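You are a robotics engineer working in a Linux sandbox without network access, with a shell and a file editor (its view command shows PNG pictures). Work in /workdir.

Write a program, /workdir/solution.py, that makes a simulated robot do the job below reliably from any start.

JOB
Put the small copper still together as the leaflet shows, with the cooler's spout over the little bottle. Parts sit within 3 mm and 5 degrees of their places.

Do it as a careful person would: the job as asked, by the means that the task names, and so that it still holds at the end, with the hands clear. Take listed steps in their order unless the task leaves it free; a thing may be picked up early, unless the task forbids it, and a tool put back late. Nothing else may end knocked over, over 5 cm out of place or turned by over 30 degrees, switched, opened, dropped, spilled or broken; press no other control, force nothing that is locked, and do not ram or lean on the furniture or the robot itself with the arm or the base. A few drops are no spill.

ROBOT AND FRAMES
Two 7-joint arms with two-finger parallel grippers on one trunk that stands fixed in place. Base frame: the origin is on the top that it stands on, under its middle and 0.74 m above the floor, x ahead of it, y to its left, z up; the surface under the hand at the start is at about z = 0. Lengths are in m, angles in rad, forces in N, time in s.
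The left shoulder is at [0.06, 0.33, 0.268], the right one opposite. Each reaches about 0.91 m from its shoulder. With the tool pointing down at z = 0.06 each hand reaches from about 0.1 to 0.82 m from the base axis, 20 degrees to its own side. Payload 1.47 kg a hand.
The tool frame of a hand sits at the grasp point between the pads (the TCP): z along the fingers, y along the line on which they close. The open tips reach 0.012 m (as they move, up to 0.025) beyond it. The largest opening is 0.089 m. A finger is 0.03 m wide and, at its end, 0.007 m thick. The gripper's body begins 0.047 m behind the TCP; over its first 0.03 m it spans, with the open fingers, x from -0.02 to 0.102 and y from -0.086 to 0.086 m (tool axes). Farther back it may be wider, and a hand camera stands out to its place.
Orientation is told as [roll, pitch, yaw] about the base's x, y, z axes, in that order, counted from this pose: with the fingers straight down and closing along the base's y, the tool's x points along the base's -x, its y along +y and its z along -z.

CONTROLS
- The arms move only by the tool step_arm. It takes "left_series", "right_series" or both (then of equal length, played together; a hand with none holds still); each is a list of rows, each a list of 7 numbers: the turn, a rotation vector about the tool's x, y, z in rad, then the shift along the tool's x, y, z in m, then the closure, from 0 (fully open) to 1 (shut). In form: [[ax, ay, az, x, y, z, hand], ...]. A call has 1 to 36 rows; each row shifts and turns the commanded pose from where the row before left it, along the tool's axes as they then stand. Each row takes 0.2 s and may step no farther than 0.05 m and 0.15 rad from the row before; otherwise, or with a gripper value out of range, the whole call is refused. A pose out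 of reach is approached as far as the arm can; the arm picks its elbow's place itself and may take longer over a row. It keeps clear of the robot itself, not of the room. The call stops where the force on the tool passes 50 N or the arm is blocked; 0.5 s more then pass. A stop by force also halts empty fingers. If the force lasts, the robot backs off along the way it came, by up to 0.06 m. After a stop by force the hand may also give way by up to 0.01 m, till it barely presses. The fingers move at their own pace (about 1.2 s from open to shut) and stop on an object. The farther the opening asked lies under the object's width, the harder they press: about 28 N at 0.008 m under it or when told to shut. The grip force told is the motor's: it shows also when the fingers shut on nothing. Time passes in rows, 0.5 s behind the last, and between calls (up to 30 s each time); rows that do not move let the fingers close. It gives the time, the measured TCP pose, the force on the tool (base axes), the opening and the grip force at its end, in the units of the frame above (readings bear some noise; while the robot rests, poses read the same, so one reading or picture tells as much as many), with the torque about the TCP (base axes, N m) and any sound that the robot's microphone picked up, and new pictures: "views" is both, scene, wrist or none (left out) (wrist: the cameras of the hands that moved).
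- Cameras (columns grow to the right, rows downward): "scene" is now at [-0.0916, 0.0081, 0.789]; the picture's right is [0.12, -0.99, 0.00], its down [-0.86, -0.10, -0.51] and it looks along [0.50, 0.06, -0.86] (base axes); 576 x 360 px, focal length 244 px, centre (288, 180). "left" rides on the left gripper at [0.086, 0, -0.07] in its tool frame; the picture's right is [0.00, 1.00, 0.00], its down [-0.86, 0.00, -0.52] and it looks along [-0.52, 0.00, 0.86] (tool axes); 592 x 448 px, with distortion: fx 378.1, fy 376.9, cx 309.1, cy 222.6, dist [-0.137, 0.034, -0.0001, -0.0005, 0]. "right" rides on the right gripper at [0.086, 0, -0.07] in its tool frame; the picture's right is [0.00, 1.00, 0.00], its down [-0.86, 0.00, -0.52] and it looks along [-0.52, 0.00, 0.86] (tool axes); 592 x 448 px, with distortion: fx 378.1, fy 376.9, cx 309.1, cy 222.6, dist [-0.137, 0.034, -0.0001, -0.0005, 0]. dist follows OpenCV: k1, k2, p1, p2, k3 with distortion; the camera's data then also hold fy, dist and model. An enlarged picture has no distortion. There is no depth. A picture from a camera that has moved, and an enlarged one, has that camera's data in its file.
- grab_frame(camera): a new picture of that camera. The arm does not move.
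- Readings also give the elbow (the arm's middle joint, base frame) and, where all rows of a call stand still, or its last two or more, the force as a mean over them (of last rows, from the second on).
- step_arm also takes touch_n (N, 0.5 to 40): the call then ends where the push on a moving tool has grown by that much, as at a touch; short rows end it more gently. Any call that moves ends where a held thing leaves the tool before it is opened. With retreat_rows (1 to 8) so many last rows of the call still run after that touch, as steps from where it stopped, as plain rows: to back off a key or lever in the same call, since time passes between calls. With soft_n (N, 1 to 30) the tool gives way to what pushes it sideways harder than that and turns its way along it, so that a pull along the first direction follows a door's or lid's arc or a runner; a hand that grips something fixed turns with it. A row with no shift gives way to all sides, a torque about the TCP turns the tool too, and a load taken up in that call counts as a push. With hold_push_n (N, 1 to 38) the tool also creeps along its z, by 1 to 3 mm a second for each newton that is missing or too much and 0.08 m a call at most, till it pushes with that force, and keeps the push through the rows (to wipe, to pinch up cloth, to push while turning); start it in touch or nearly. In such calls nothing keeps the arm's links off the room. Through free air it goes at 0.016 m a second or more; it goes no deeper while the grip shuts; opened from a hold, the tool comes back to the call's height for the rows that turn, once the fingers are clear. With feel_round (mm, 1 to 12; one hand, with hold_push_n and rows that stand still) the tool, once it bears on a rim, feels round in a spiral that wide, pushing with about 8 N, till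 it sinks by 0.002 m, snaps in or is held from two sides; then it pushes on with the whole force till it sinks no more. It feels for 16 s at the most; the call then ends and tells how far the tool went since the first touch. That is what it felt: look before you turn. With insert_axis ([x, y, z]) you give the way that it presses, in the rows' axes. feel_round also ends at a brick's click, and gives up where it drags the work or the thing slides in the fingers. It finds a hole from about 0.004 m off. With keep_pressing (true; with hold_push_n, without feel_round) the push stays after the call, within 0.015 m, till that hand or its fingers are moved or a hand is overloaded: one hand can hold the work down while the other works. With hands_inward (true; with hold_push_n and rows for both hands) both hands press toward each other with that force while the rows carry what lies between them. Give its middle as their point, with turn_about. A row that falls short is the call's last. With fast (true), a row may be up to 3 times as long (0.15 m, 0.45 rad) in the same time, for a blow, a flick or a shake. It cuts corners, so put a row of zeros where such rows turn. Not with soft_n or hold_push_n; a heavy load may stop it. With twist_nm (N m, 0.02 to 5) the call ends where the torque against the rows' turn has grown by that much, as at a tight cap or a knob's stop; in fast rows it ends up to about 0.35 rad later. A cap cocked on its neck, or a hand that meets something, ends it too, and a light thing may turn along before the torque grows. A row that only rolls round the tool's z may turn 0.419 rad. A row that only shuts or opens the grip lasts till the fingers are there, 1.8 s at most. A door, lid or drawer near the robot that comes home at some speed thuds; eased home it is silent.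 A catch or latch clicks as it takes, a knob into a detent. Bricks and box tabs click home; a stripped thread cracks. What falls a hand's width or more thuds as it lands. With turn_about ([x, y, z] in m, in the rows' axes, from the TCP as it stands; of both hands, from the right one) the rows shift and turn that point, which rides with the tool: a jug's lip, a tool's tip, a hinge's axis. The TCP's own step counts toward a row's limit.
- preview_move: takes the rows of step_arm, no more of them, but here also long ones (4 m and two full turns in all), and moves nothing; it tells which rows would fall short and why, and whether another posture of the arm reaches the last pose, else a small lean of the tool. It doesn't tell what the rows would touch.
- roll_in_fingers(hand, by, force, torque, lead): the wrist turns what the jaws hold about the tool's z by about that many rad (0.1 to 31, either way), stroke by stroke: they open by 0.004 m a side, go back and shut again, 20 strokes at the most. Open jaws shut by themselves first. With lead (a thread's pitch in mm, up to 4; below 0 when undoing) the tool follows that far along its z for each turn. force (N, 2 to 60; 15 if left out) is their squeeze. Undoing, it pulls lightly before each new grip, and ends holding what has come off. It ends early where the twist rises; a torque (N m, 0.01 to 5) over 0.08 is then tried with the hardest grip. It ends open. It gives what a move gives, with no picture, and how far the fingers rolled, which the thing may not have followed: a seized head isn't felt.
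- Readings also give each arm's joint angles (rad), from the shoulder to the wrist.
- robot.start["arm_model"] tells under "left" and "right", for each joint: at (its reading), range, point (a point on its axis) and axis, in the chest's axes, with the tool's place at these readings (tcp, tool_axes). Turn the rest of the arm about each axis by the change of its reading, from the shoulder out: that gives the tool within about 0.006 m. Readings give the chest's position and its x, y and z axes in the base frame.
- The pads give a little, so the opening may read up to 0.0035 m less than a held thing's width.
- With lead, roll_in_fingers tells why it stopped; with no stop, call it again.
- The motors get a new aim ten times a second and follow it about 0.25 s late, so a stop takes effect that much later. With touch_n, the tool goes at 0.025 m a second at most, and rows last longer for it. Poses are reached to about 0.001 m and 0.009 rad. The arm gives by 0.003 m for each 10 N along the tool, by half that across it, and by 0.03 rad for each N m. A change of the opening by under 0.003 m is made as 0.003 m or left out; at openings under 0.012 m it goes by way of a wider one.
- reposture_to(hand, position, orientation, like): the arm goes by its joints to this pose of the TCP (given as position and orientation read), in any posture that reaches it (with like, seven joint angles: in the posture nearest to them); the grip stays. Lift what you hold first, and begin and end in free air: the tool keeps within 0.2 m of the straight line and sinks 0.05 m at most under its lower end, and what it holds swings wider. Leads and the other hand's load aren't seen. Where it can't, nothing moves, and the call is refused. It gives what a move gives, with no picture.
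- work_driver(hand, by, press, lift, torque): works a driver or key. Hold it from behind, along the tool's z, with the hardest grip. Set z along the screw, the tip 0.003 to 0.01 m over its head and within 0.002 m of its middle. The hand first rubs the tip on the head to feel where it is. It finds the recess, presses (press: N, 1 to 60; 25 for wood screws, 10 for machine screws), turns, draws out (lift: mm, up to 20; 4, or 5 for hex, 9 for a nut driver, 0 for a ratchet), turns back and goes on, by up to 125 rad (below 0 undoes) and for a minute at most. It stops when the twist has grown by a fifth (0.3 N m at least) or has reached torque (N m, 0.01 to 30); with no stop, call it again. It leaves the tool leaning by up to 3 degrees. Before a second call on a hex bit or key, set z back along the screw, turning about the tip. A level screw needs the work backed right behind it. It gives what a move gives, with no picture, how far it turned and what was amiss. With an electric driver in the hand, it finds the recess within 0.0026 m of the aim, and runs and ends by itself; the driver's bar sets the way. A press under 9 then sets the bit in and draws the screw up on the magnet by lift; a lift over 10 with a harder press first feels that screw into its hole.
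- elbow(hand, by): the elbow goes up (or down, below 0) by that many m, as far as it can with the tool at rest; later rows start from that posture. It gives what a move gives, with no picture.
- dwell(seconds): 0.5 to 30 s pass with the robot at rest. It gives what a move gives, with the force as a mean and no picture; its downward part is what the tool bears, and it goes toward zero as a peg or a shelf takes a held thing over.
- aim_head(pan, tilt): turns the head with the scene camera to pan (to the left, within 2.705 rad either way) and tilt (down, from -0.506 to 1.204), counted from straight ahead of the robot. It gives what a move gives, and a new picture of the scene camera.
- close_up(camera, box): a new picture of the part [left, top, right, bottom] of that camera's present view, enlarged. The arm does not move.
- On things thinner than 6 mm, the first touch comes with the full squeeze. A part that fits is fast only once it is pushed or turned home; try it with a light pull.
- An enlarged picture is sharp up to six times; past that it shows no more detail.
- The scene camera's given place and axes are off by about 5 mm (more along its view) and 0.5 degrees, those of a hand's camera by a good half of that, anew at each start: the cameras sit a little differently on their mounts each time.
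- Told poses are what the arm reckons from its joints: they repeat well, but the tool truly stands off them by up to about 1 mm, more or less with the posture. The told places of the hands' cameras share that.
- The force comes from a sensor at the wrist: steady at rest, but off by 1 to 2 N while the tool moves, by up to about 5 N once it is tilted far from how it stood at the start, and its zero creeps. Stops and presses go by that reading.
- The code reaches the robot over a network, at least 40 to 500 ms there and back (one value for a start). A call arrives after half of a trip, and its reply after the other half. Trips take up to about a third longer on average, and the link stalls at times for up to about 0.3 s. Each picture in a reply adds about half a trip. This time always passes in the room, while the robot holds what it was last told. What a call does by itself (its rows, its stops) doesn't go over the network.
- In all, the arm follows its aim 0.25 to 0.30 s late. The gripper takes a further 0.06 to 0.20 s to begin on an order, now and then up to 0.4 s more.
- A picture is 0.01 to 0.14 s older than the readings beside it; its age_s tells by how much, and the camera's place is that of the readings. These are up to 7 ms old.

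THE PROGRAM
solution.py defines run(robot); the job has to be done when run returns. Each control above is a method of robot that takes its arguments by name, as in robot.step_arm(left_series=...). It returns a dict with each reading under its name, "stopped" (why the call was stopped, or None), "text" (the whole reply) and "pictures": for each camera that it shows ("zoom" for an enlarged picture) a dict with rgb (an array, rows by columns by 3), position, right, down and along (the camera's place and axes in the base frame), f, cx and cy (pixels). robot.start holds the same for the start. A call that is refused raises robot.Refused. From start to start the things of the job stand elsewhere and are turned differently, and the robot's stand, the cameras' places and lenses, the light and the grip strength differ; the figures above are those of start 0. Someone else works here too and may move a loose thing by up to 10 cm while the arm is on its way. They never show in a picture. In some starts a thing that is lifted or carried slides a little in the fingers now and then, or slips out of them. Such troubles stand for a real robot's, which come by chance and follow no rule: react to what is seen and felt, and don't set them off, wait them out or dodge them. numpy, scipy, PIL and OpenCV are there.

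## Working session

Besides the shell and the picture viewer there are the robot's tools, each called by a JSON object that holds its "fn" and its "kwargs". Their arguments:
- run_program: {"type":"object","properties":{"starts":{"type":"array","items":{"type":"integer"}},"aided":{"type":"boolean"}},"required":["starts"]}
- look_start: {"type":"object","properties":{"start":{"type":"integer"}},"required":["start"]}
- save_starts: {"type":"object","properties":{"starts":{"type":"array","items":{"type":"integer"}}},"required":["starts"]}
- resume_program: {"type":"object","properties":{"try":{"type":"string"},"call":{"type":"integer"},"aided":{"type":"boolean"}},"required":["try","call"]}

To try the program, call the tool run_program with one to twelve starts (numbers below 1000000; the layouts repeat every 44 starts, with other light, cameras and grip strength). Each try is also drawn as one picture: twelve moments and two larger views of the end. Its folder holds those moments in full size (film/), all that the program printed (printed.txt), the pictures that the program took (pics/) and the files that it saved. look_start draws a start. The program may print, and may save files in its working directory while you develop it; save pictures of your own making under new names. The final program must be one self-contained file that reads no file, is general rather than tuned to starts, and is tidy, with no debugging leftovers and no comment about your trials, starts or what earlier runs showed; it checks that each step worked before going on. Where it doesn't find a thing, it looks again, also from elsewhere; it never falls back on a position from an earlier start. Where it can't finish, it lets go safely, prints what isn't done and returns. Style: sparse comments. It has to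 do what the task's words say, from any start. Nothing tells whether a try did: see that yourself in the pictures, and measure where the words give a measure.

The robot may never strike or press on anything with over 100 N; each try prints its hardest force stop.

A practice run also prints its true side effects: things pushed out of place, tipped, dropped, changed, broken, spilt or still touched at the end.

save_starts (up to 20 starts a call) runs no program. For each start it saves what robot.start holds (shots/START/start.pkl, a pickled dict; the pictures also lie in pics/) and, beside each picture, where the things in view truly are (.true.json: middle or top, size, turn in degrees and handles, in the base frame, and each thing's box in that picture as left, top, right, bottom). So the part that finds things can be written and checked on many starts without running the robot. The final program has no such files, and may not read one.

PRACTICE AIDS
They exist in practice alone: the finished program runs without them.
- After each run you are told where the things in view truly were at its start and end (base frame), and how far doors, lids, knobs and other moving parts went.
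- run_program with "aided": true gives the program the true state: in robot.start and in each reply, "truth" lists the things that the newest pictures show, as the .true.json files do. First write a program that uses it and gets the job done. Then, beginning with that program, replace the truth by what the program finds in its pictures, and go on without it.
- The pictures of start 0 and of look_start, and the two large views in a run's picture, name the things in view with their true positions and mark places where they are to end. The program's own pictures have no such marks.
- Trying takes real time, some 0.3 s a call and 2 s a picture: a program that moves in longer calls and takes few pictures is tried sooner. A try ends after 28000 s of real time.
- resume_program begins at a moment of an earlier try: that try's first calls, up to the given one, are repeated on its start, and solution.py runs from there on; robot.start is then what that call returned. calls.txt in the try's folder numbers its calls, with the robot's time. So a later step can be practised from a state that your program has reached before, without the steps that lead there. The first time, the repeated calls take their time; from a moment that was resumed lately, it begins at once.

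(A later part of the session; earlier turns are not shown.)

{"fn": "run_program", "kwargs": {"starts": [46,49,52,59,62,63,69,82], "aided": true}}

```text
start 46: the program ran to its end; ended at 670 s after 307 calls; force stops 0; side effects: none; picture: runs/028_start46/film.png
truly, at the start (base frame, m): spirit burner middle [0.3, 0.281, 0.034], turned -62.0 degrees; fire drum middle [0.206, 0.387, 0.034], turned -160.0 degrees; copper boiler middle [0.463, 0.204, 0.048], turned 177.0 degrees; brass lavender column middle [0.255, 0.189, 0.038], turned 9.0 degrees; copper onion head middle [0.103, 0.008, 0.024], turned 86.0 degrees; little bottle middle [0.142, -0.208, 0.03], turned 72.0 degrees; copper cooler middle [0.263, -0.3, 0.06], turned -90.0 degrees; swan neck pipe middle [0.39, -0.235, 0.061], turned -90.0 degrees; still leaflet middle [0.564, -0.267, 0.133], turned -90.0 degrees; still stand middle [0.305, 0.015, 0.072], turned -90.0 degrees; still board middle [0.315, 0.015, 0.032], turned -90.0 degrees
truly, at the end (base frame, m): spirit burner middle [0.31, 0.074, 0.04], turned -64.0 degrees; fire drum middle [0.31, 0.075, 0.052], turned -179.0 degrees; copper boiler middle [0.311, 0.074, 0.112], turned -165.0 degrees; brass lavender column middle [0.312, 0.074, 0.168], turned 8.0 degrees; copper onion head middle [0.312, 0.074, 0.219], turned -159.0 degrees; little bottle middle [0.268, -0.055, 0.054], turned -178.0 degrees; copper cooler middle [0.311, -0.055, 0.17], turned -90.0 degrees; swan neck pipe middle [0.32, 0.009, 0.251], turned -83.0 degrees
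truly, parts that move: egg timer dial turns from 0 (shut) to 300 (open) degrees: 0 at the start, 0 to 0 on the way, 0 at the end; fruit cabinet fifth third drawer slides from 0 (shut) to 296 (open) mm: 0 at the start, 0 to 0 on the way, 0 at the end
The still is assembled.

start 49: the program ran to its end; ended at 587 s after 291 calls; force stops 0; side effects: none; picture: runs/028_start49/film.png
truly, at the start (base frame, m): spirit burner middle [0.205, 0.15, 0.034], turned -2.0 degrees; fire drum middle [0.214, 0.327, 0.04], turned 64.0 degrees; copper boiler middle [0.343, 0.268, 0.054], turned 5.0 degrees; brass lavender column middle [0.457, 0.368, 0.033], turned -94.0 degrees; copper onion head middle [0.23, -0.118, 0.049], turned -15.0 degrees; little bottle middle [0.176, -0.223, 0.03], turned -70.0 degrees; copper cooler middle [0.263, -0.25, 0.06], turned -90.0 degrees; swan neck pipe middle [0.39, -0.185, 0.061], turned -90.0 degrees; still stand middle [0.305, 0.065, 0.072], turned -90.0 degrees; still board middle [0.315, 0.065, 0.032], turned -90.0 degrees; still leaflet middle [0.582, -0.213, 0.133], turned -89.0 degrees
truly, at the end (base frame, m): fire drum middle [0.309, 0.124, 0.052], turned 16.0 degrees; copper boiler middle [0.31, 0.124, 0.112], turned 11.0 degrees; brass lavender column middle [0.311, 0.124, 0.168], turned -84.0 degrees; copper onion head middle [0.311, 0.124, 0.219], turned -14.0 degrees; little bottle middle [0.268, -0.006, 0.054], turned 61.0 degrees; copper cooler middle [0.311, -0.005, 0.17], turned -90.0 degrees; swan neck pipe middle [0.319, 0.059, 0.251], turned -83.0 degrees
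truly, parts that move: fruit cabinet fifth third drawer slides from 0 (shut) to 296 (open) mm: 0 at the start, 0 to 0 on the way, 0 at the end
The still is assembled.

start 52: the program ran to its end; ended at 493 s after 242 calls; force stops 0; side effects: none; picture: runs/028_start52/film.png
truly, at the start (base frame, m): spirit burner middle [0.251, -0.105, 0.034], turned -169.0 degrees; fire drum middle [0.16, 0.376, 0.028], turned 84.0 degrees; copper boiler middle [0.354, 0.283, 0.054], turned 100.0 degrees; brass lavender column middle [0.327, 0.384, 0.038], turned -115.0 degrees; copper onion head middle [0.431, 0.102, 0.049], turned -121.0 degrees; little bottle middle [0.168, -0.177, 0.03], turned -109.0 degrees; copper cooler middle [0.263, -0.25, 0.06], turned -90.0 degrees; swan neck pipe middle [0.39, -0.185, 0.061], turned -90.0 degrees; still leaflet middle [0.576, -0.201, 0.133], turned -89.0 degrees; still stand middle [0.305, 0.065, 0.072], turned -90.0 degrees; still board middle [0.315, 0.065, 0.032], turned -90.0 degrees
truly, at the end (base frame, m): spirit burner middle [0.31, 0.125, 0.04], turned -157.0 degrees; fire drum middle [0.309, 0.125, 0.052], turned 81.0 degrees; copper boiler middle [0.31, 0.125, 0.112], turned 101.0 degrees; brass lavender column middle [0.31, 0.124, 0.168], turned -111.0 degrees; copper onion head middle [0.311, 0.124, 0.219], turned -126.0 degrees; little bottle middle [0.27, -0.005, 0.054], turned -106.0 degrees; copper cooler middle [0.31, -0.005, 0.17], turned -89.0 degrees; swan neck pipe middle [0.319, 0.059, 0.251], turned -83.0 degrees
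truly, parts that move: fruit cabinet fifth third drawer slides from 0 (shut) to 296 (open) mm: 0 at the start, 0 to 0 on the way, 0 at the end
The still is assembled.

start 59: the program ran to its end; ended at 570 s after 272 calls; force stops 0; side effects: none; picture: runs/028_start59/film.png
truly, at the start (base frame, m): spirit burner middle [0.344, 0.256, 0.034], turned -127.0 degrees; fire drum middle [0.211, 0.392, 0.033], turned 2.0 degrees; copper boiler middle [0.515, 0.216, 0.048], turned -59.0 degrees; brass lavender column middle [0.429, 0.387, 0.038], turned -63.0 degrees; copper onion head middle [0.154, -0.018, 0.024], turned -81.0 degrees; little bottle middle [0.193, -0.193, 0.03], turned -32.0 degrees; copper cooler middle [0.313, -0.25, 0.06], turned -90.0 degrees; swan neck pipe middle [0.44, -0.185, 0.061], turned -90.0 degrees; still stand middle [0.355, 0.065, 0.072], turned -90.0 degrees; still board middle [0.365, 0.065, 0.032], turned -90.0 degrees; still leaflet middle [0.609, -0.233, 0.133], turned -92.0 degrees
truly, at the end (base frame, m): spirit burner middle [0.361, 0.126, 0.04], turned -124.0 degrees; fire drum middle [0.36, 0.125, 0.052], turned 22.0 degrees; copper boiler middle [0.36, 0.124, 0.112], turned -39.0 degrees; brass lavender column middle [0.359, 0.124, 0.168], turned -67.0 degrees; copper onion head middle [0.359, 0.124, 0.219], turned 148.0 degrees; little bottle middle [0.318, -0.006, 0.054], turned 3.0 degrees; copper cooler middle [0.36, -0.004, 0.17], turned -91.0 degrees; swan neck pipe middle [0.368, 0.06, 0.251], turned -82.0 degrees
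truly, parts that move: egg timer dial turns from 0 (shut) to 300 (open) degrees: 0 at the start, 0 to 0 on the way, 0 at the end; fruit cabinet fifth third drawer slides from 0 (shut) to 296 (open) mm: 0 at the start, 0 to 0 on the way, 0 at the end
The still is assembled.

start 62: the program ran to its end; ended at 660 s after 299 calls; force stops 0; side effects: none; picture: runs/028_start62/film.png
truly, at the start (base frame, m): spirit burner middle [0.319, 0.37, 0.034], turned -96.0 degrees; copper boiler middle [0.437, 0.365, 0.054], turned 26.0 degrees; brass lavender column middle [0.228, 0.335, 0.038], turned 147.0 degrees; copper onion head middle [0.095, 0.105, 0.024], turned 86.0 degrees; little bottle middle [0.158, -0.101, 0.03], turned -67.0 degrees; copper cooler middle [0.263, -0.15, 0.06], turned -90.0 degrees; swan neck pipe middle [0.39, -0.085, 0.061], turned -90.0 degrees; still leaflet middle [0.559, -0.125, 0.133], turned -90.0 degrees; still stand middle [0.305, 0.165, 0.072], turned -90.0 degrees; still board middle [0.315, 0.165, 0.032], turned -90.0 degrees
truly, at the end (base frame, m): spirit burner middle [0.31, 0.225, 0.04], turned -151.0 degrees; fire drum middle [0.31, 0.225, 0.052], turned 85.0 degrees; copper boiler middle [0.311, 0.225, 0.112], turned 29.0 degrees; brass lavender column middle [0.31, 0.225, 0.168], turned 151.0 degrees; copper onion head middle [0.31, 0.225, 0.219], turned -158.0 degrees; little bottle middle [0.27, 0.094, 0.054], turned -67.0 degrees; copper cooler middle [0.31, 0.094, 0.17], turned -91.0 degrees; swan neck pipe middle [0.318, 0.159, 0.251], turned -82.0 degrees
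truly, parts that move: fruit cabinet fifth third drawer slides from 0 (shut) to 296 (open) mm: 0 at the start, 0 to 0 on the way, 0 at the end; egg timer dial turns from 0 (shut) to 300 (open) degrees: 0 at the start, 0 to 0 on the way, 0 at the end
The still is assembled.

start 63: the program ran to its end; ended at 675 s after 320 calls; force stops 0; side effects: none; picture: runs/028_start63/film.png
truly, at the start (base frame, m): spirit burner middle [0.172, 0.243, 0.026], turned 145.0 degrees; fire drum middle [0.225, 0.438, 0.036], turned 21.0 degrees; copper boiler middle [0.36, 0.266, 0.054], turned -73.0 degrees; brass lavender column middle [0.394, 0.395, 0.038], turned -10.0 degrees; copper onion head middle [0.112, -0.002, 0.028], turned -85.0 degrees; little bottle middle [0.164, -0.191, 0.03], turned 141.0 degrees; copper cooler middle [0.263, -0.25, 0.06], turned -90.0 degrees; swan neck pipe middle [0.39, -0.185, 0.061], turned -90.0 degrees; still leaflet middle [0.569, -0.16, 0.133], turned -94.0 degrees; still stand middle [0.305, 0.065, 0.072], turned -90.0 degrees; still board middle [0.315, 0.065, 0.032], turned -90.0 degrees
truly, at the end (base frame, m): fire drum middle [0.311, 0.124, 0.052], turned 11.0 degrees; copper boiler middle [0.311, 0.124, 0.112], turned -71.0 degrees; brass lavender column middle [0.311, 0.124, 0.168], turned 0.0 degrees; copper onion head middle [0.31, 0.125, 0.219], turned 39.0 degrees; little bottle middle [0.268, -0.006, 0.054], turned -81.0 degrees; copper cooler middle [0.31, -0.004, 0.17], turned -91.0 degrees; swan neck pipe middle [0.318, 0.06, 0.251], turned -82.0 degrees
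truly, parts that move: fruit cabinet fifth third drawer slides from 0 (shut) to 296 (open) mm: 0 at the start, 0 to 0 on the way, 0 at the end
The still is assembled.

start 69: the program ran to its end; ended at 609 s after 273 calls; force stops 0; side effects: none; picture: runs/028_start69/film.png
truly, at the start (base frame, m): spirit burner middle [0.334, 0.297, 0.034], turned 8.0 degrees; fire drum middle [0.199, 0.322, 0.028], turned 108.0 degrees; copper boiler middle [0.42, 0.255, 0.054], turned -90.0 degrees; brass lavender column middle [0.549, 0.382, 0.026], turned -99.0 degrees; copper onion head middle [0.292, -0.104, 0.049], turned -93.0 degrees; little bottle middle [0.225, -0.14, 0.03], turned -105.0 degrees; copper cooler middle [0.313, -0.25, 0.06], turned -90.0 degrees; swan neck pipe middle [0.44, -0.185, 0.061], turned -90.0 degrees; still stand middle [0.355, 0.065, 0.072], turned -90.0 degrees; still leaflet middle [0.633, -0.196, 0.133], turned -89.0 degrees; still board middle [0.365, 0.065, 0.032], turned -90.0 degrees
truly, at the end (base frame, m): spirit burner middle [0.36, 0.125, 0.04], turned 11.0 degrees; fire drum middle [0.36, 0.125, 0.052], turned 56.0 degrees; copper boiler middle [0.36, 0.125, 0.112], turned -92.0 degrees; brass lavender column middle [0.361, 0.124, 0.168], turned 110.0 degrees; copper onion head middle [0.361, 0.125, 0.219], turned -93.0 degrees; little bottle middle [0.319, -0.005, 0.054], turned -81.0 degrees; copper cooler middle [0.36, -0.004, 0.17], turned -90.0 degrees; swan neck pipe middle [0.369, 0.061, 0.251], turned -83.0 degrees
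truly, parts that move: egg timer dial turns from 0 (shut) to 300 (open) degrees: 0 at the start, 0 to 0 on the way, 0 at the end; fruit cabinet fifth third drawer slides from 0 (shut) to 296 (open) mm: 0 at the start, 0 to 0 on the way, 0 at the end
The still is assembled.

start 82: the program ran to its end; ended at 936 s after 350 calls; force stops 0; side effects: none; picture: runs/028_start82/film.png
truly, at the start (base frame, m): spirit burner middle [0.458, 0.211, 0.026], turned -166.0 degrees; fire drum middle [0.201, 0.392, 0.034], turned -80.0 degrees; copper boiler middle [0.245, 0.202, 0.054], turned -156.0 degrees; brass lavender column middle [0.349, 0.349, 0.038], turned -104.0 degrees; copper onion head middle [0.255, -0.155, 0.049], turned -90.0 degrees; little bottle middle [0.156, -0.263, 0.014], turned 90.0 degrees; copper cooler middle [0.124, -0.142, 0.024], turned -86.0 degrees; swan neck pipe middle [0.39, -0.235, 0.061], turned -90.0 degrees; still stand middle [0.305, 0.015, 0.072], turned -90.0 degrees; still board middle [0.315, 0.015, 0.032], turned -90.0 degrees; still leaflet middle [0.575, -0.265, 0.133], turned -87.0 degrees
truly, at the end (base frame, m): spirit burner middle [0.31, 0.074, 0.04], turned -134.0 degrees; fire drum middle [0.31, 0.074, 0.052], turned -96.0 degrees; copper boiler middle [0.309, 0.075, 0.112], turned -164.0 degrees; brass lavender column middle [0.309, 0.074, 0.168], turned -105.0 degrees; copper onion head middle [0.31, 0.074, 0.219], turned -83.0 degrees; little bottle middle [0.269, -0.056, 0.054], turned 18.0 degrees; copper cooler middle [0.311, -0.056, 0.17], turned -91.0 degrees; swan neck pipe middle [0.318, 0.01, 0.251], turned -82.0 degrees
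truly, parts that move: fruit cabinet fifth third drawer slides from 0 (shut) to 296 (open) mm: 0 at the start, 0 to 0 on the way, 0 at the end; egg timer dial turns from 0 (shut) to 300 (open) degrees: 0 at the start, 0 to 0 on the way, 0 at the end
The still is assembled.
```

```bash
cd /workdir && for s in 46 49 52 59 62 63 69 82; do echo "== $s"; grep -E "REPOST|TRAVEL|STOP|NOTE|STAGING|False|lost|NOT|None|MISFITS|lower (inf|[0-9][0-9])|MOVED|GONE" runs/028_start$s/log.txt | grep -v TOUCH | cut -c1-175; done
```

```text
== 46
 676 107 PLAN head 174s l w58 c10.5 pick (121 7 39) lean 16 to -67 cam 11 place (366 293 48) lean 30 to 90 cam 90 STAGING head
 776 130 PUT head True misfit inf lost
1215 243 MISFITS 0.24 0.15 0.46 0.57 0.67 0.30 0.25 0.32
== 49
 753 155       STOP step_arm stopped in row 12 (left hand): the held thing left the tool
 753 155   TRAVEL FAILED left (328 -0 236) lean 15 to 90 cam -90 [ 0.2  0.2  1.   2.  -0.1  0.7 -0.4]
 770 161 PUT cooler False misfit inf lost
1050 229 MISFITS 0.21 0.41 0.35 0.40 0.41 0.38 0.34 0.13
== 52
 906 194 MISFITS 0.32 0.17 0.33 0.28 0.48 0.63 0.08 0.33
== 59
 664 105 PLAN head 169s l w58 c9.7 pick (170 -20 39) lean 18 to -119 cam 7 place (416 298 49) lean 15 to -90 cam -90 STAGING head
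1116 219 MISFITS 0.33 0.41 0.19 0.28 0.55 0.45 0.35 0.40
== 62
 698 105 PLAN head 182s l w58 c10.6 pick (112 104 40) lean 11 to -60 cam 8 place (364 443 48) lean 30 to 90 cam 90 STAGING head
 803 127 PUT head True misfit inf lost
1234 237 MISFITS 0.20 0.50 0.31 0.25 0.03 0.43 0.38 0.35
== 63
 268  24 PLAN burner 72s l w35 c5.4 pick (176 237 38) lean 24 to -64 cam 158 place (255 325 42) lean 45 to 30 cam -150 STAGING burner
1180 240 MISFITS 0.28 0.40 0.44 0.43 0.12 0.38 0.28 0.27
== 69
 201  25   found column NOT
1037 211 MISFITS 0.03 0.37 0.33 0.29 0.31 0.24 0.29 0.33
== 82
 608 116 stock STAND 0.58 0.6 pipe 1.15 cool 0.99 bott 1.20 head 1.06 colu 0.03 GONE boil 1.17 | undone 5
1007 156 PLAN bottle 214s l w28 c9.7 pick (163 -259 34) lean 17 to 42 cam -1 place (357 276 46) lean 15 to 45 cam 45 STAGING bottle
1160 180 PLAN bottle 36s l w28 c4.6 pick (348 267 47) lean 30 to -134 cam -135 place (370 290 46) lean 60 to 75 cam -105 STAGING bottle
1558 274 MISFITS 0.29 0.57 0.10 0.10 0.20 0.15 0.40 0.16
```

```bash
cd /workdir && cat src/a_geometry.py src/b_models.py
```

```text
"""Puts the small copper still together in the order of its leaflet."""
from contextlib import suppress
from copy import copy
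from dataclasses import dataclass
from functools import cached_property, lru_cache
from itertools import islice, product

import cv2
import numpy as np
from scipy.ndimage import gaussian_filter, map_coordinates, maximum_filter
from scipy.spatial.distance import cdist
from scipy.spatial.transform import Rotation

MM = 0.001
UP = np.array([0.0, 0.0, 1.0])
DOWNWARD = np.diag([-1.0, 1.0, -1.0])


# ---------------------------------------------------------------- frames

def unit(v):
    v = np.asarray(v, float)
    return v / np.maximum(np.linalg.norm(v, axis=-1, keepdims=True), 1e-12)


def rot(vector):
    return Rotation.from_rotvec(vector).as_matrix()


def rotvec(matrix):
    return Rotation.from_matrix(matrix).as_rotvec()


def frame(position=(0, 0, 0), axes=np.eye(3)):
    position, axes = np.asarray(position, float), np.asarray(axes, float)
    out = np.zeros(np.broadcast_shapes(position.shape[:-1], axes.shape[:-2]) + (4, 4))
    out[..., :3, :3], out[..., :3, 3], out[..., 3, 3] = axes, position, 1
    return out


def apply(pose, points):
    return np.asarray(points) @ np.swapaxes(pose[..., :3, :3], -1, -2) + (
        pose[:3, 3] if pose.ndim == 2 else pose[..., None, :3, 3])


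def inverse(pose):
    back = np.swapaxes(pose[..., :3, :3], -1, -2)
    return frame(-(back @ pose[..., :3, 3:])[..., 0], back)


def shifted(pose, by):
    return frame(pose[..., :3, 3] + by, pose[..., :3, :3])


def spin(angle):
    return frame(axes=rot(np.multiply.outer(angle, UP)))


def swing(a, b):
    """The smallest rotation that takes direction a to direction b."""
    axis = np.cross(a, b)
    sine = np.linalg.norm(axis, axis=-1, keepdims=True)
    axis = np.where(sine < 1e-9, [1.0, 0, 0], unit(axis))
    return rot(axis * np.arctan2(sine, np.sum(a * b, axis=-1, keepdims=True)))


def angle_between(a, b):
    return np.arccos(np.clip(np.sum(unit(a) * unit(b), axis=-1), -1, 1))


def apart(a, b):
    """Distance and angle between two poses."""
    return np.linalg.norm(a[:3, 3] - b[:3, 3]), np.linalg.norm(rotvec(a[:3, :3].T @ b[:3, :3]))


def wrap(angle):
    return (angle + np.pi) % (2 * np.pi) - np.pi


def heading(v):
    return np.arctan2(v[..., 1], v[..., 0])


def around(angle):
    return np.stack([np.cos(angle), np.sin(angle), np.zeros_like(angle)], -1)


def to_polyline(points, corners):
    """Distance of points to each piece of a polyline."""
    start, along = corners[:-1], np.diff(corners, axis=0)
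    offset = points[..., None, :] - start
    share = np.clip(np.sum(offset * along, -1) / np.sum(along ** 2, -1), 0, 1)
    return np.linalg.norm(offset - share[..., None] * along, axis=-1)


def lattice(*axes):
    return np.stack(np.meshgrid(*axes, indexing="ij"), -1)


def ramp(x, low, high):
    return np.clip((x - low) / (high - low), 0, 1)


def spaced(a, b, pitch):
    count = max(1, int(round(np.linalg.norm(b - a) / pitch)))
    return a + np.outer((np.arange(count) + 0.5) / count, b - a)


# ---------------------------------------------------------------- solids
# Each gives its signed distance, balls (x, y, z, radius) that stand for it in collision checks, and its edges as
# seen from an eye: points, tangents and outward normals.

class Lathe:
    """Solid of revolution. The outline (r, z in mm) runs counterclockwise; paint has a letter for each piece."""
    CELL = 0.4 * MM

    def __init__(self, outline, paint, at=(0, 0, 0)):
        self.outline = np.array(outline, float) * MM
        self.paint, self.at = paint, np.array(at, float) * MM
        along = unit(np.diff(self.outline, axis=0))
        self.normals = np.stack([along[:, 1], -along[:, 0]], -1)
        self.low = np.array([0, self.outline[:, 1].min() - 8 * MM])
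        self.high = self.outline.max(0) + 8 * MM
        self.field = None
        reach = np.array([self.outline[:, 0].max()] * 2)
        self.bounds = self.at + [[*-reach, self.outline[:, 1].min()], [*reach, self.outline[:, 1].max()]]

    def _cells(self, points):
        if self.field is None:
            grid = lattice(*[np.arange(a, b + 2 * self.CELL, self.CELL) for a, b in zip(self.low, self.high)])
            gaps = to_polyline(grid, self.outline)
            corners = np.round((self.outline - self.low)[:, ::-1] / self.CELL * 16).astype(np.int32)
            inside = cv2.fillPoly(np.zeros(grid.shape[:2], np.uint8), [corners], 1, shift=4)
            self.field = np.where(inside, -1, 1) * gaps.min(-1)
            self.letters = np.array(list(self.paint))[gaps.argmin(-1)]
        p = points - self.at
        r, z = np.hypot(p[..., 0], p[..., 1]), p[..., 2]
        rc, zc = np.minimum(r, self.high[0]), np.clip(z, self.low[1], self.high[1])
        cells = (rc / self.CELL + 0.5).astype(int), ((zc - self.low[1]) / self.CELL + 0.5).astype(int)
        return cells, np.hypot(r - rc, z - zc)

    def distance(self, points):
        cells, beyond = self._cells(points)
        return self.field[cells] + beyond

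    def colour(self, points):
        cells, _ = self._cells(points)
        return self.letters[cells]

    def balls(self):
        rings = np.concatenate([self.outline] + [spaced(a, b, 12 * MM) for a, b in zip(self.outline, self.outline[1:])
                                                 if np.linalg.norm(b - a) > 14 * MM])
        points = [r * around(np.linspace(0, 2 * np.pi, int(r * 600) + 1, endpoint=False)) + z * UP for r, z in rings]
        return np.pad(np.concatenate(points) + self.at, ((0, 0), (0, 1)))

    def edges(self, eye, pitch):
        eye = eye - self.at
        span, bearing = max(np.hypot(*eye[:2]), 1e-6), heading(eye)
        ends, normals = self.outline, self.normals
        found = []
        for a, b, (nr, nz) in zip(ends[:-1], ends[1:], normals):
            cosine = (nr * a[0] - nz * (eye[2] - a[1])) / (nr * span) if nr > 1e-3 else 2
            if abs(cosine) < 1 and np.linalg.norm(b - a) > 2.5 * MM:
                rz = spaced(a, b, pitch)
                for side in (-1, 1):
                    out = around(bearing + side * np.arccos(cosine))
                    found.append((rz @ [out, UP], np.tile(unit(b - a) @ [out, UP], (len(rz), 1)),
                                  np.tile(nr * out + nz * UP, (len(rz), 1))))
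        closed = ends[0, 0] > 0
        for i in range(0 if closed else 1, len(ends) - 1):
            (r, z), before, after = ends[i], normals[i - 1], normals[i]
            out = around(np.linspace(0, 2 * np.pi, max(8, int(2 * np.pi * r / pitch)), endpoint=False))
            points = r * out + z * UP
            faces = [np.sum((n[0] * out + n[1] * UP) * (eye - points), -1) > 0 for n in (before, after)]
            crease = before @ after < 0.6 or self.paint[i - 1] != self.paint[i]
            keep = (faces[0] != faces[1]) | (faces[0] & crease)
            mean = unit(before + after)
            found.append((points[keep], np.cross(UP, out[keep]), mean[0] * out[keep] + mean[1] * UP))
        points, tangents, outward = map(np.concatenate, zip(*found))
        return points + self.at, tangents, outward


class Tube:
    def __init__(self, centre_line, radius, paint):
        self.line, self.radius, self.paint = np.array(centre_line, float) * MM, radius * MM, paint
        self.bounds = np.array([self.line.min(0) - self.radius, self.line.max(0) + self.radius])

    def distance(self, points):
        gap = to_polyline(points, self.line).min(-1) - self.radius
        for end, inner in (self.line[:2], self.line[:-3:-1]):
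            past = (points - end) @ unit(end - inner)
            near = np.linalg.norm(points - end, axis=-1) < 2 * self.radius
            gap = np.where(near, np.maximum(gap, past), gap)
        return gap

    def colour(self, points):
        return np.full(points.shape[:-1], self.paint)

    def samples(self, pitch):
        runs = [spaced(a, b, pitch) for a, b in zip(self.line[:-1], self.line[1:])]
        along = np.repeat(unit(np.diff(self.line, axis=0)), [len(r) for r in runs], axis=0)
        return np.concatenate(runs), along

    def balls(self):
        return np.pad(self.samples(self.radius)[0], ((0, 0), (0, 1)), constant_values=self.radius)

    def edges(self, eye, pitch):
        centres, along = self.samples(pitch)
        side = unit(np.cross(along, eye - centres))
        found = [(centres + s * self.radius * side, along, s * side) for s in (-1, 1)]
        for end, inner in (self.line[:2], self.line[:-3:-1]):
            axis = unit(end - inner)
            count = max(8, int(4 * np.pi * self.radius / pitch))
            out = around(np.linspace(0, 2 * np.pi, count, endpoint=False)) @ swing(UP, axis).T
            out = out[(out @ (eye - end) > 0) | (axis @ (eye - end) > 0)]
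            found.append((end + self.radius * out, np.cross(axis, out), unit(out + axis)))
        return tuple(map(np.concatenate, zip(*found)))


class Block:
    """Box between two corners (mm), with round wells (x, y, radius, floor height) sunk from its top."""

    def __init__(self, low, high, paint="w", wells=()):
        self.bounds, self.paint = np.array([low, high], float) * MM, paint
        self.wells = np.array(wells, float).reshape(-1, 4) * MM

    def distance(self, points):
        q = np.abs(points - self.bounds.mean(0)) - np.diff(self.bounds, axis=0)[0] / 2
        gap = np.linalg.norm(np.maximum(q, 0), axis=-1) + np.minimum(q.max(-1), 0)
        for x, y, radius, floor in self.wells:
            within = radius - np.hypot(points[..., 0] - x, points[..., 1] - y)
            gap = np.maximum(gap, np.minimum(within, points[..., 2] - floor))
        return gap

    def colour(self, points):
        return np.full(points.shape[:-1], self.paint)

    def balls(self):
        radius = min(np.ptp(self.bounds, axis=0).min() / 2, 12 * MM)
        pitch = max(1.5 * radius, 8 * MM)
        grid = lattice(*[np.linspace(a, b, int(np.ceil((b - a - 1e-6) / pitch)) + 1)
                         for a, b in zip(self.bounds[0] + radius, self.bounds[1] - radius)])
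        return np.pad(grid.reshape(-1, 3), ((0, 0), (0, 1)), constant_values=radius)

    def edges(self, eye, pitch):
        (x0, y0, _), (x1, y1, top) = self.bounds
        ring = np.array([[x0, y0, top], [x1, y0, top], [x1, y1, top], [x0, y1, top], [x0, y0, top]])
        found = []
        for a, b in zip(ring[:-1], ring[1:]):
            points, along = spaced(a, b, 2 * pitch), unit(b - a)
            found.append((points, np.tile(along, (len(points), 1)),
                          np.tile(unit(np.cross(along, UP) + UP), (len(points), 1))))
        for x, y, radius, _ in self.wells:
            rim = min([top] + [w[3] for w in self.wells if w[2] > radius and np.hypot(w[0] - x, w[1] - y) < radius])
            out = around(np.linspace(0, 2 * np.pi, int(2 * np.pi * radius / pitch), endpoint=False))
            found.append(([x, y, rim] + radius * out, np.cross(UP, out), unit(UP - out)))
        return tuple(map(np.concatenate, zip(*found)))


class Balls:
    def __init__(self, balls):
        self.centres, self.radii = balls[:, :3], balls[:, 3]
        self.bounds = np.array([(self.centres - balls[:, 3:]).min(0), (self.centres + balls[:, 3:]).max(0)])

    def distance(self, points):
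        gaps = cdist(points.reshape(-1, 3), self.centres) - self.radii
        return gaps.min(-1).reshape(points.shape[:-1])

    def balls(self):
        return np.column_stack([self.centres, self.radii])


class Shape:
    def __init__(self, *solids):
        self.solids = solids
        corners = np.concatenate([s.bounds for s in solids])
        self.bounds = np.array([corners.min(0), corners.max(0)])
        self.middle = self.bounds.mean(0)
        self.radius = np.linalg.norm(self.bounds[1] - self.middle)

    def distance(self, points):
        return np.min([s.distance(points) for s in self.solids], axis=0)

    def colour(self, points):
        nearest = np.argmin([s.distance(points) for s in self.solids], axis=0)
        return np.choose(nearest, [s.colour(points) for s in self.solids])

    @cached_property
    def balls(self):
        return np.concatenate([s.balls() for s in self.solids])

    def edges(self, eye, pitch):
        return tuple(map(np.concatenate, zip(*[s.edges(eye, pitch) for s in self.solids])))

    def blocks(self, points, eye):
        """Which of the points this shape hides from the eye."""
        hidden = np.zeros(len(points), bool)
        rays = eye - points
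        rays[np.abs(rays) < 1e-9] = 1e-9
        for solid in self.solids:
            cuts = (solid.bounds[:, None] - points) / rays
            enter, leave = np.maximum(cuts.min(0).max(-1), 0), np.minimum(cuts.max(0).min(-1), 1)
            cross = np.flatnonzero((enter < leave) & ~hidden)
            if len(cross):
                steps = np.linspace(enter[cross], leave[cross], 40 if isinstance(solid, Lathe) else 20)
                hidden[cross] = solid.distance(points[cross] + steps[..., None] * rays[cross]).min(0) < -0.1 * MM
        return hidden


# ---------------------------------------------------------------- the kit (mm)
# Paints: c copper, b brass, k black, u blue, v lavender, w wood or anything else.

BOARD_TOP, PLATE_TOP = 12, 34
FIRE_WELL, BOTTLE_WELL, CUP = (4.6, 59.9), (-36.3, -70.1), (21.9, -70.1)

# The stand's frame lies on the table under its middle, with x along its short side, from the bottle to the cup.
STAND = Shape(
    Block((-61.8, -114.8, BOARD_TOP), (61.8, 114.8, PLATE_TOP),
          wells=[(*FIRE_WELL, 29.5, 24), (*FIRE_WELL, 18.1, 18), (*BOTTLE_WELL, 14.8, 24)]),
    Lathe([(0, 34), (20, 34), (20, 39), (11.5, 47), (15, 80), (11.5, 104), (18, 112), (18, 119), (31.9, 119),
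           (31.9, 131.8), (29.8, 131.8), (28.5, 122), (0, 122)], "wwwwwwwbbbbb", (*CUP, 0)))
BOARD = Shape(Block((-115.5, -360, 0), (134.5, 360, BOARD_TOP)))
TABLE = np.array([[-400, -570], [285, 580]]) * MM
FURNITURE = Shape(Block((-800, -1000, -100), (900, 1000, 0)), Block((286, 10, 0), (900, 600, 100)),
                  Block((264, 0, 92), (900, 600, 138)), Block((480, -1000, 0), (900, 1000, 500)))
HOLDER = Shape(Block((69, -331, BOARD_TOP), (102, -171, 42.5)),
               Lathe([(0, 42), (10, 42), (10, 64), (0, 64)], "www", (85, -184, 0)))

# The leaflet stands like a tent. Its frame lies in the middle of its front foot.
LEAFLET_FACE, LEAFLET_BACK = Shape(Block((0, -212, 0), (40, 212, 283))), Shape(Block((96, -212, 0), (195, 212, 267)))
LEAFLET_LEAN = frame(axes=rot([0, 0.35, 0]))

# The robot's own fixed parts, in the base frame.
TRUNK = Shape(Lathe([(0, 0), (52, 0), (52, 100), (0, 100)], "www"), Block((-40, -30, 60), (62, 30, 140)),
              *[Lathe([(0, 0), (65, 0), (65, 12), (50, 20), (52, 150), (66, 200), (66, 300), (0, 320)], "w" * 7,
                      (60, y, 0)) for y in (-330, 330)])
MAST = Shape(Block((-130, -35, 100), (15, 35, 300)), Block((-180, -35, 300), (-40, 35, 850)))
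ROBOT = (TRUNK, np.eye(4)), (MAST, np.eye(4))


def bend(centre, radius, start, end, plane):
    angles = np.radians(np.linspace(start, end, 6))
    return list(np.array(centre) + radius * np.stack([np.cos(angles), np.sin(angles)], -1) @ np.array(plane))


class Part:
    """hue is the paint that gives it away; grips are the round stretches (radius, from z, to z) to hold it by, and
    spans (x, from z, to z) the places where the fingers can close along its z instead."""

    def __init__(self, name, hue, grips, *solids, spans=()):
        self.name, self.hue, self.grips, self.spans = name, hue, np.array(grips) * MM, np.array(spans) * MM
        self.shape, self.body = Shape(*solids), Shape(solids[0])
        self.round = len(solids) == 1
        self.paints = sorted(set("".join(s.paint for s in solids)) - {"w"})


XZ = [(1, 0, 0), (0, 0, 1)]
BURNER = Part("burner", "b", [(5, 28.5, 35.8), (17.5, 2, 22)], Lathe(
    [(0, 0), (15.7, 0), (17.5, 2), (17.5, 21.8), (9, 28), (5, 28), (5, 35.8), (2.4, 35.8), (1.9, 43.4), (0, 43.4)],
    "bbbbbbbww"))
DRUM = Part("drum", "k", [(28.8, 2, 55)], Lathe(
    [(25.9, 0), (27.3, 0), (28.8, 2), (28.8, 55.2), (25.9, 55.2), (25.9, 0)], "kkkkk"))
BOILER = Part("boiler", "c", [(26.5, 62, 83.5), (24.8, 0, 6.5)], Lathe(
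    [(0, 0), (23.3, 0), (24.8, 2), (24.8, 6.5), (32.5, 6.5), (41, 16.5), (44.3, 28.5), (46.2, 29.5), (46.2, 32.5),
     (44.5, 33.5), (43.2, 44.5), (35, 56), (26.5, 61.5), (26.5, 83.6), (24.6, 83.6), (23.5, 81), (23.5, 61.5),
     (0, 61.5)], "ccccccbbbcccccccc"))
COLUMN = Part("column", "cv", [(26.5, 11, 52)], Lathe(
    [(0, 0), (21, 0), (22.5, 2), (22.5, 11), (26.5, 11), (26.5, 36), (26.5, 52), (24.6, 52), (23.5, 49),
     (23.5, 38), (0, 38)], "bbbbbccccv"))
HEAD = Part("head", "c", [(9, 58.5, 74), (28.9, 20, 32)], Lathe(
    [(0, 0), (21, 0), (22.5, 2), (22.5, 11), (26.4, 11), (28.9, 20.5), (28.9, 32), (22.8, 45.5), (9, 58.2), (9, 74),
     (6.8, 74), (5.5, 71), (5.5, 58), (0, 58)], "ccccccccbbbbc"), spans=[(0, 0, 74)])
BOTTLE = Part("bottle", "u", [(14, 2, 39.5), (8, 51, 60)], Lathe(
    [(0, 0), (12.3, 0), (14, 2), (14, 39.5), (8, 51), (8, 60), (6, 60), (6, 48), (0, 48)], "uuuuuuuu"),
    spans=[(0, 0, 60)])
COOLER = Part("cooler", "c", [(27.2, 2, 79), (9, 80, 96)], Lathe(
    [(0, 0), (25.4, 0), (27.2, 2), (27.2, 36.3), (28, 38), (27.2, 39.7), (27.2, 69.3), (28, 71), (27.2, 72.7),
     (27.2, 79.2), (8.8, 79.2), (8.8, 96.2), (6.8, 96.2), (5.8, 93), (5.8, 80), (0, 80)], "cccbbcbbccbbbbc"),
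    Tube([(26, 0, 25.3), *bend((48, 0, 13.4), 10, 87, 0, XZ), (58, 0, 3)], 2.5, "b"))
# The pipe's z runs along its handle toward the short leg, and its legs point along x.
PIPE = Part("pipe", "c", [(9, -22, 22)], Lathe([(0, -22.2), (9, -22.2), (9, 22.2), (0, 22.2)], "www"),
            Tube([(88, 0, -65.7), *bend((24.5, 0, -41.2), 24.5, 270, 180, XZ),
                  *bend((24.5, 0, 41.2), 24.5, 180, 90, XZ), (51, 0, 65.7)], 4.2, "c"),
            spans=[(38, 61.5, 69.9), (38, -69.9, -61.5), (55, -69.9, -61.5)])
PARTS = (BURNER, DRUM, BOILER, COLUMN, HEAD, BOTTLE, COOLER, PIPE)

SOCKET_DEPTH, SHORT_LEG = 0.017, 0.051
ALLOWED_GAP, ALLOWED_ANGLE = 3 * MM, np.radians(5)


def pipe_between(short_end, long_end):
    """The pipe's pose with its legs at two points, the short one's height deciding."""
    along = unit((short_end - long_end) * [1, 1, 0])
    return frame((short_end + long_end) / 2 * [1, 1, 0] + (short_end[2] + SHORT_LEG) * UP,
                 np.column_stack([-UP, np.cross(along, -UP), along]))


def on_stand(spot, height):
    return frame(np.array([*spot, height]) * MM)


SEATS = {BURNER: on_stand(FIRE_WELL, 18), DRUM: on_stand(FIRE_WELL, 24), BOILER: on_stand(FIRE_WELL, 70),
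         COLUMN: on_stand(FIRE_WELL, 142), HEAD: on_stand(FIRE_WELL, 182.3), BOTTLE: on_stand(BOTTLE_WELL, 24),
         COOLER: on_stand(CUP, 122) @ spin(np.pi)}
SEATS[PIPE] = pipe_between(SEATS[HEAD][:3, 3] + (0.074 - SOCKET_DEPTH) * UP, SEATS[COOLER][:3, 3])
PIPE_IN_HOLDER = pipe_between(np.array([84.5, -184.3, 49.5]) * MM, np.array([84.5, -315.7, 12]) * MM)
BENEATH = {DRUM: BURNER, BOILER: DRUM, COLUMN: BOILER, HEAD: COLUMN}


def fingertip(width):
    """How far the tips reach beyond the TCP at an opening."""
    return np.sqrt(0.055 ** 2 - (0.0355 - (0.089 - width) / 2) ** 2) - 0.030


@lru_cache(200)
def gripper(width, margin=0):
    half, tip = width / 2 / MM, fingertip(width) / MM
    corners = [((-22, -52, -80), (22, 52, -47)), ((-40, -54, -160), (40, 54, -80))]
    for side in (-1, 1):
        for x, inner, outer, back, front in ((16, 0, 7, 45, 0), (10, 6, 13.5, 47, 8), (16, -2, 21, 74, 44),
                                             (13, 11, 46, 99, 56)):
            y = sorted((side * (half + inner), side * (half + outer)))
            corners.append(((-x, y[0], tip - back), (x, y[1], tip - front)))
    return Shape(*[Block(np.subtract(low, margin), np.add(high, margin)) for low, high in corners])


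CAMERA = Shape(Block((66, -26, -104), (112, 26, -50)), Block((35, -16, -135), (95, 16, -85)))
FULL_OPENING, GAPE = 0.089, 0.008


@lru_cache(200)
def hand_balls(width):
    """The hand with its fingers on a thing of that width, and opened to take it."""
    opened = gripper(min(width + GAPE, FULL_OPENING))
    balls = np.concatenate([gripper(width).balls, Shape(*opened.solids[2:]).balls, CAMERA.balls])
    balls[:, 3] += 4 * MM * (balls[:, 2] < -0.04)
    return balls
```

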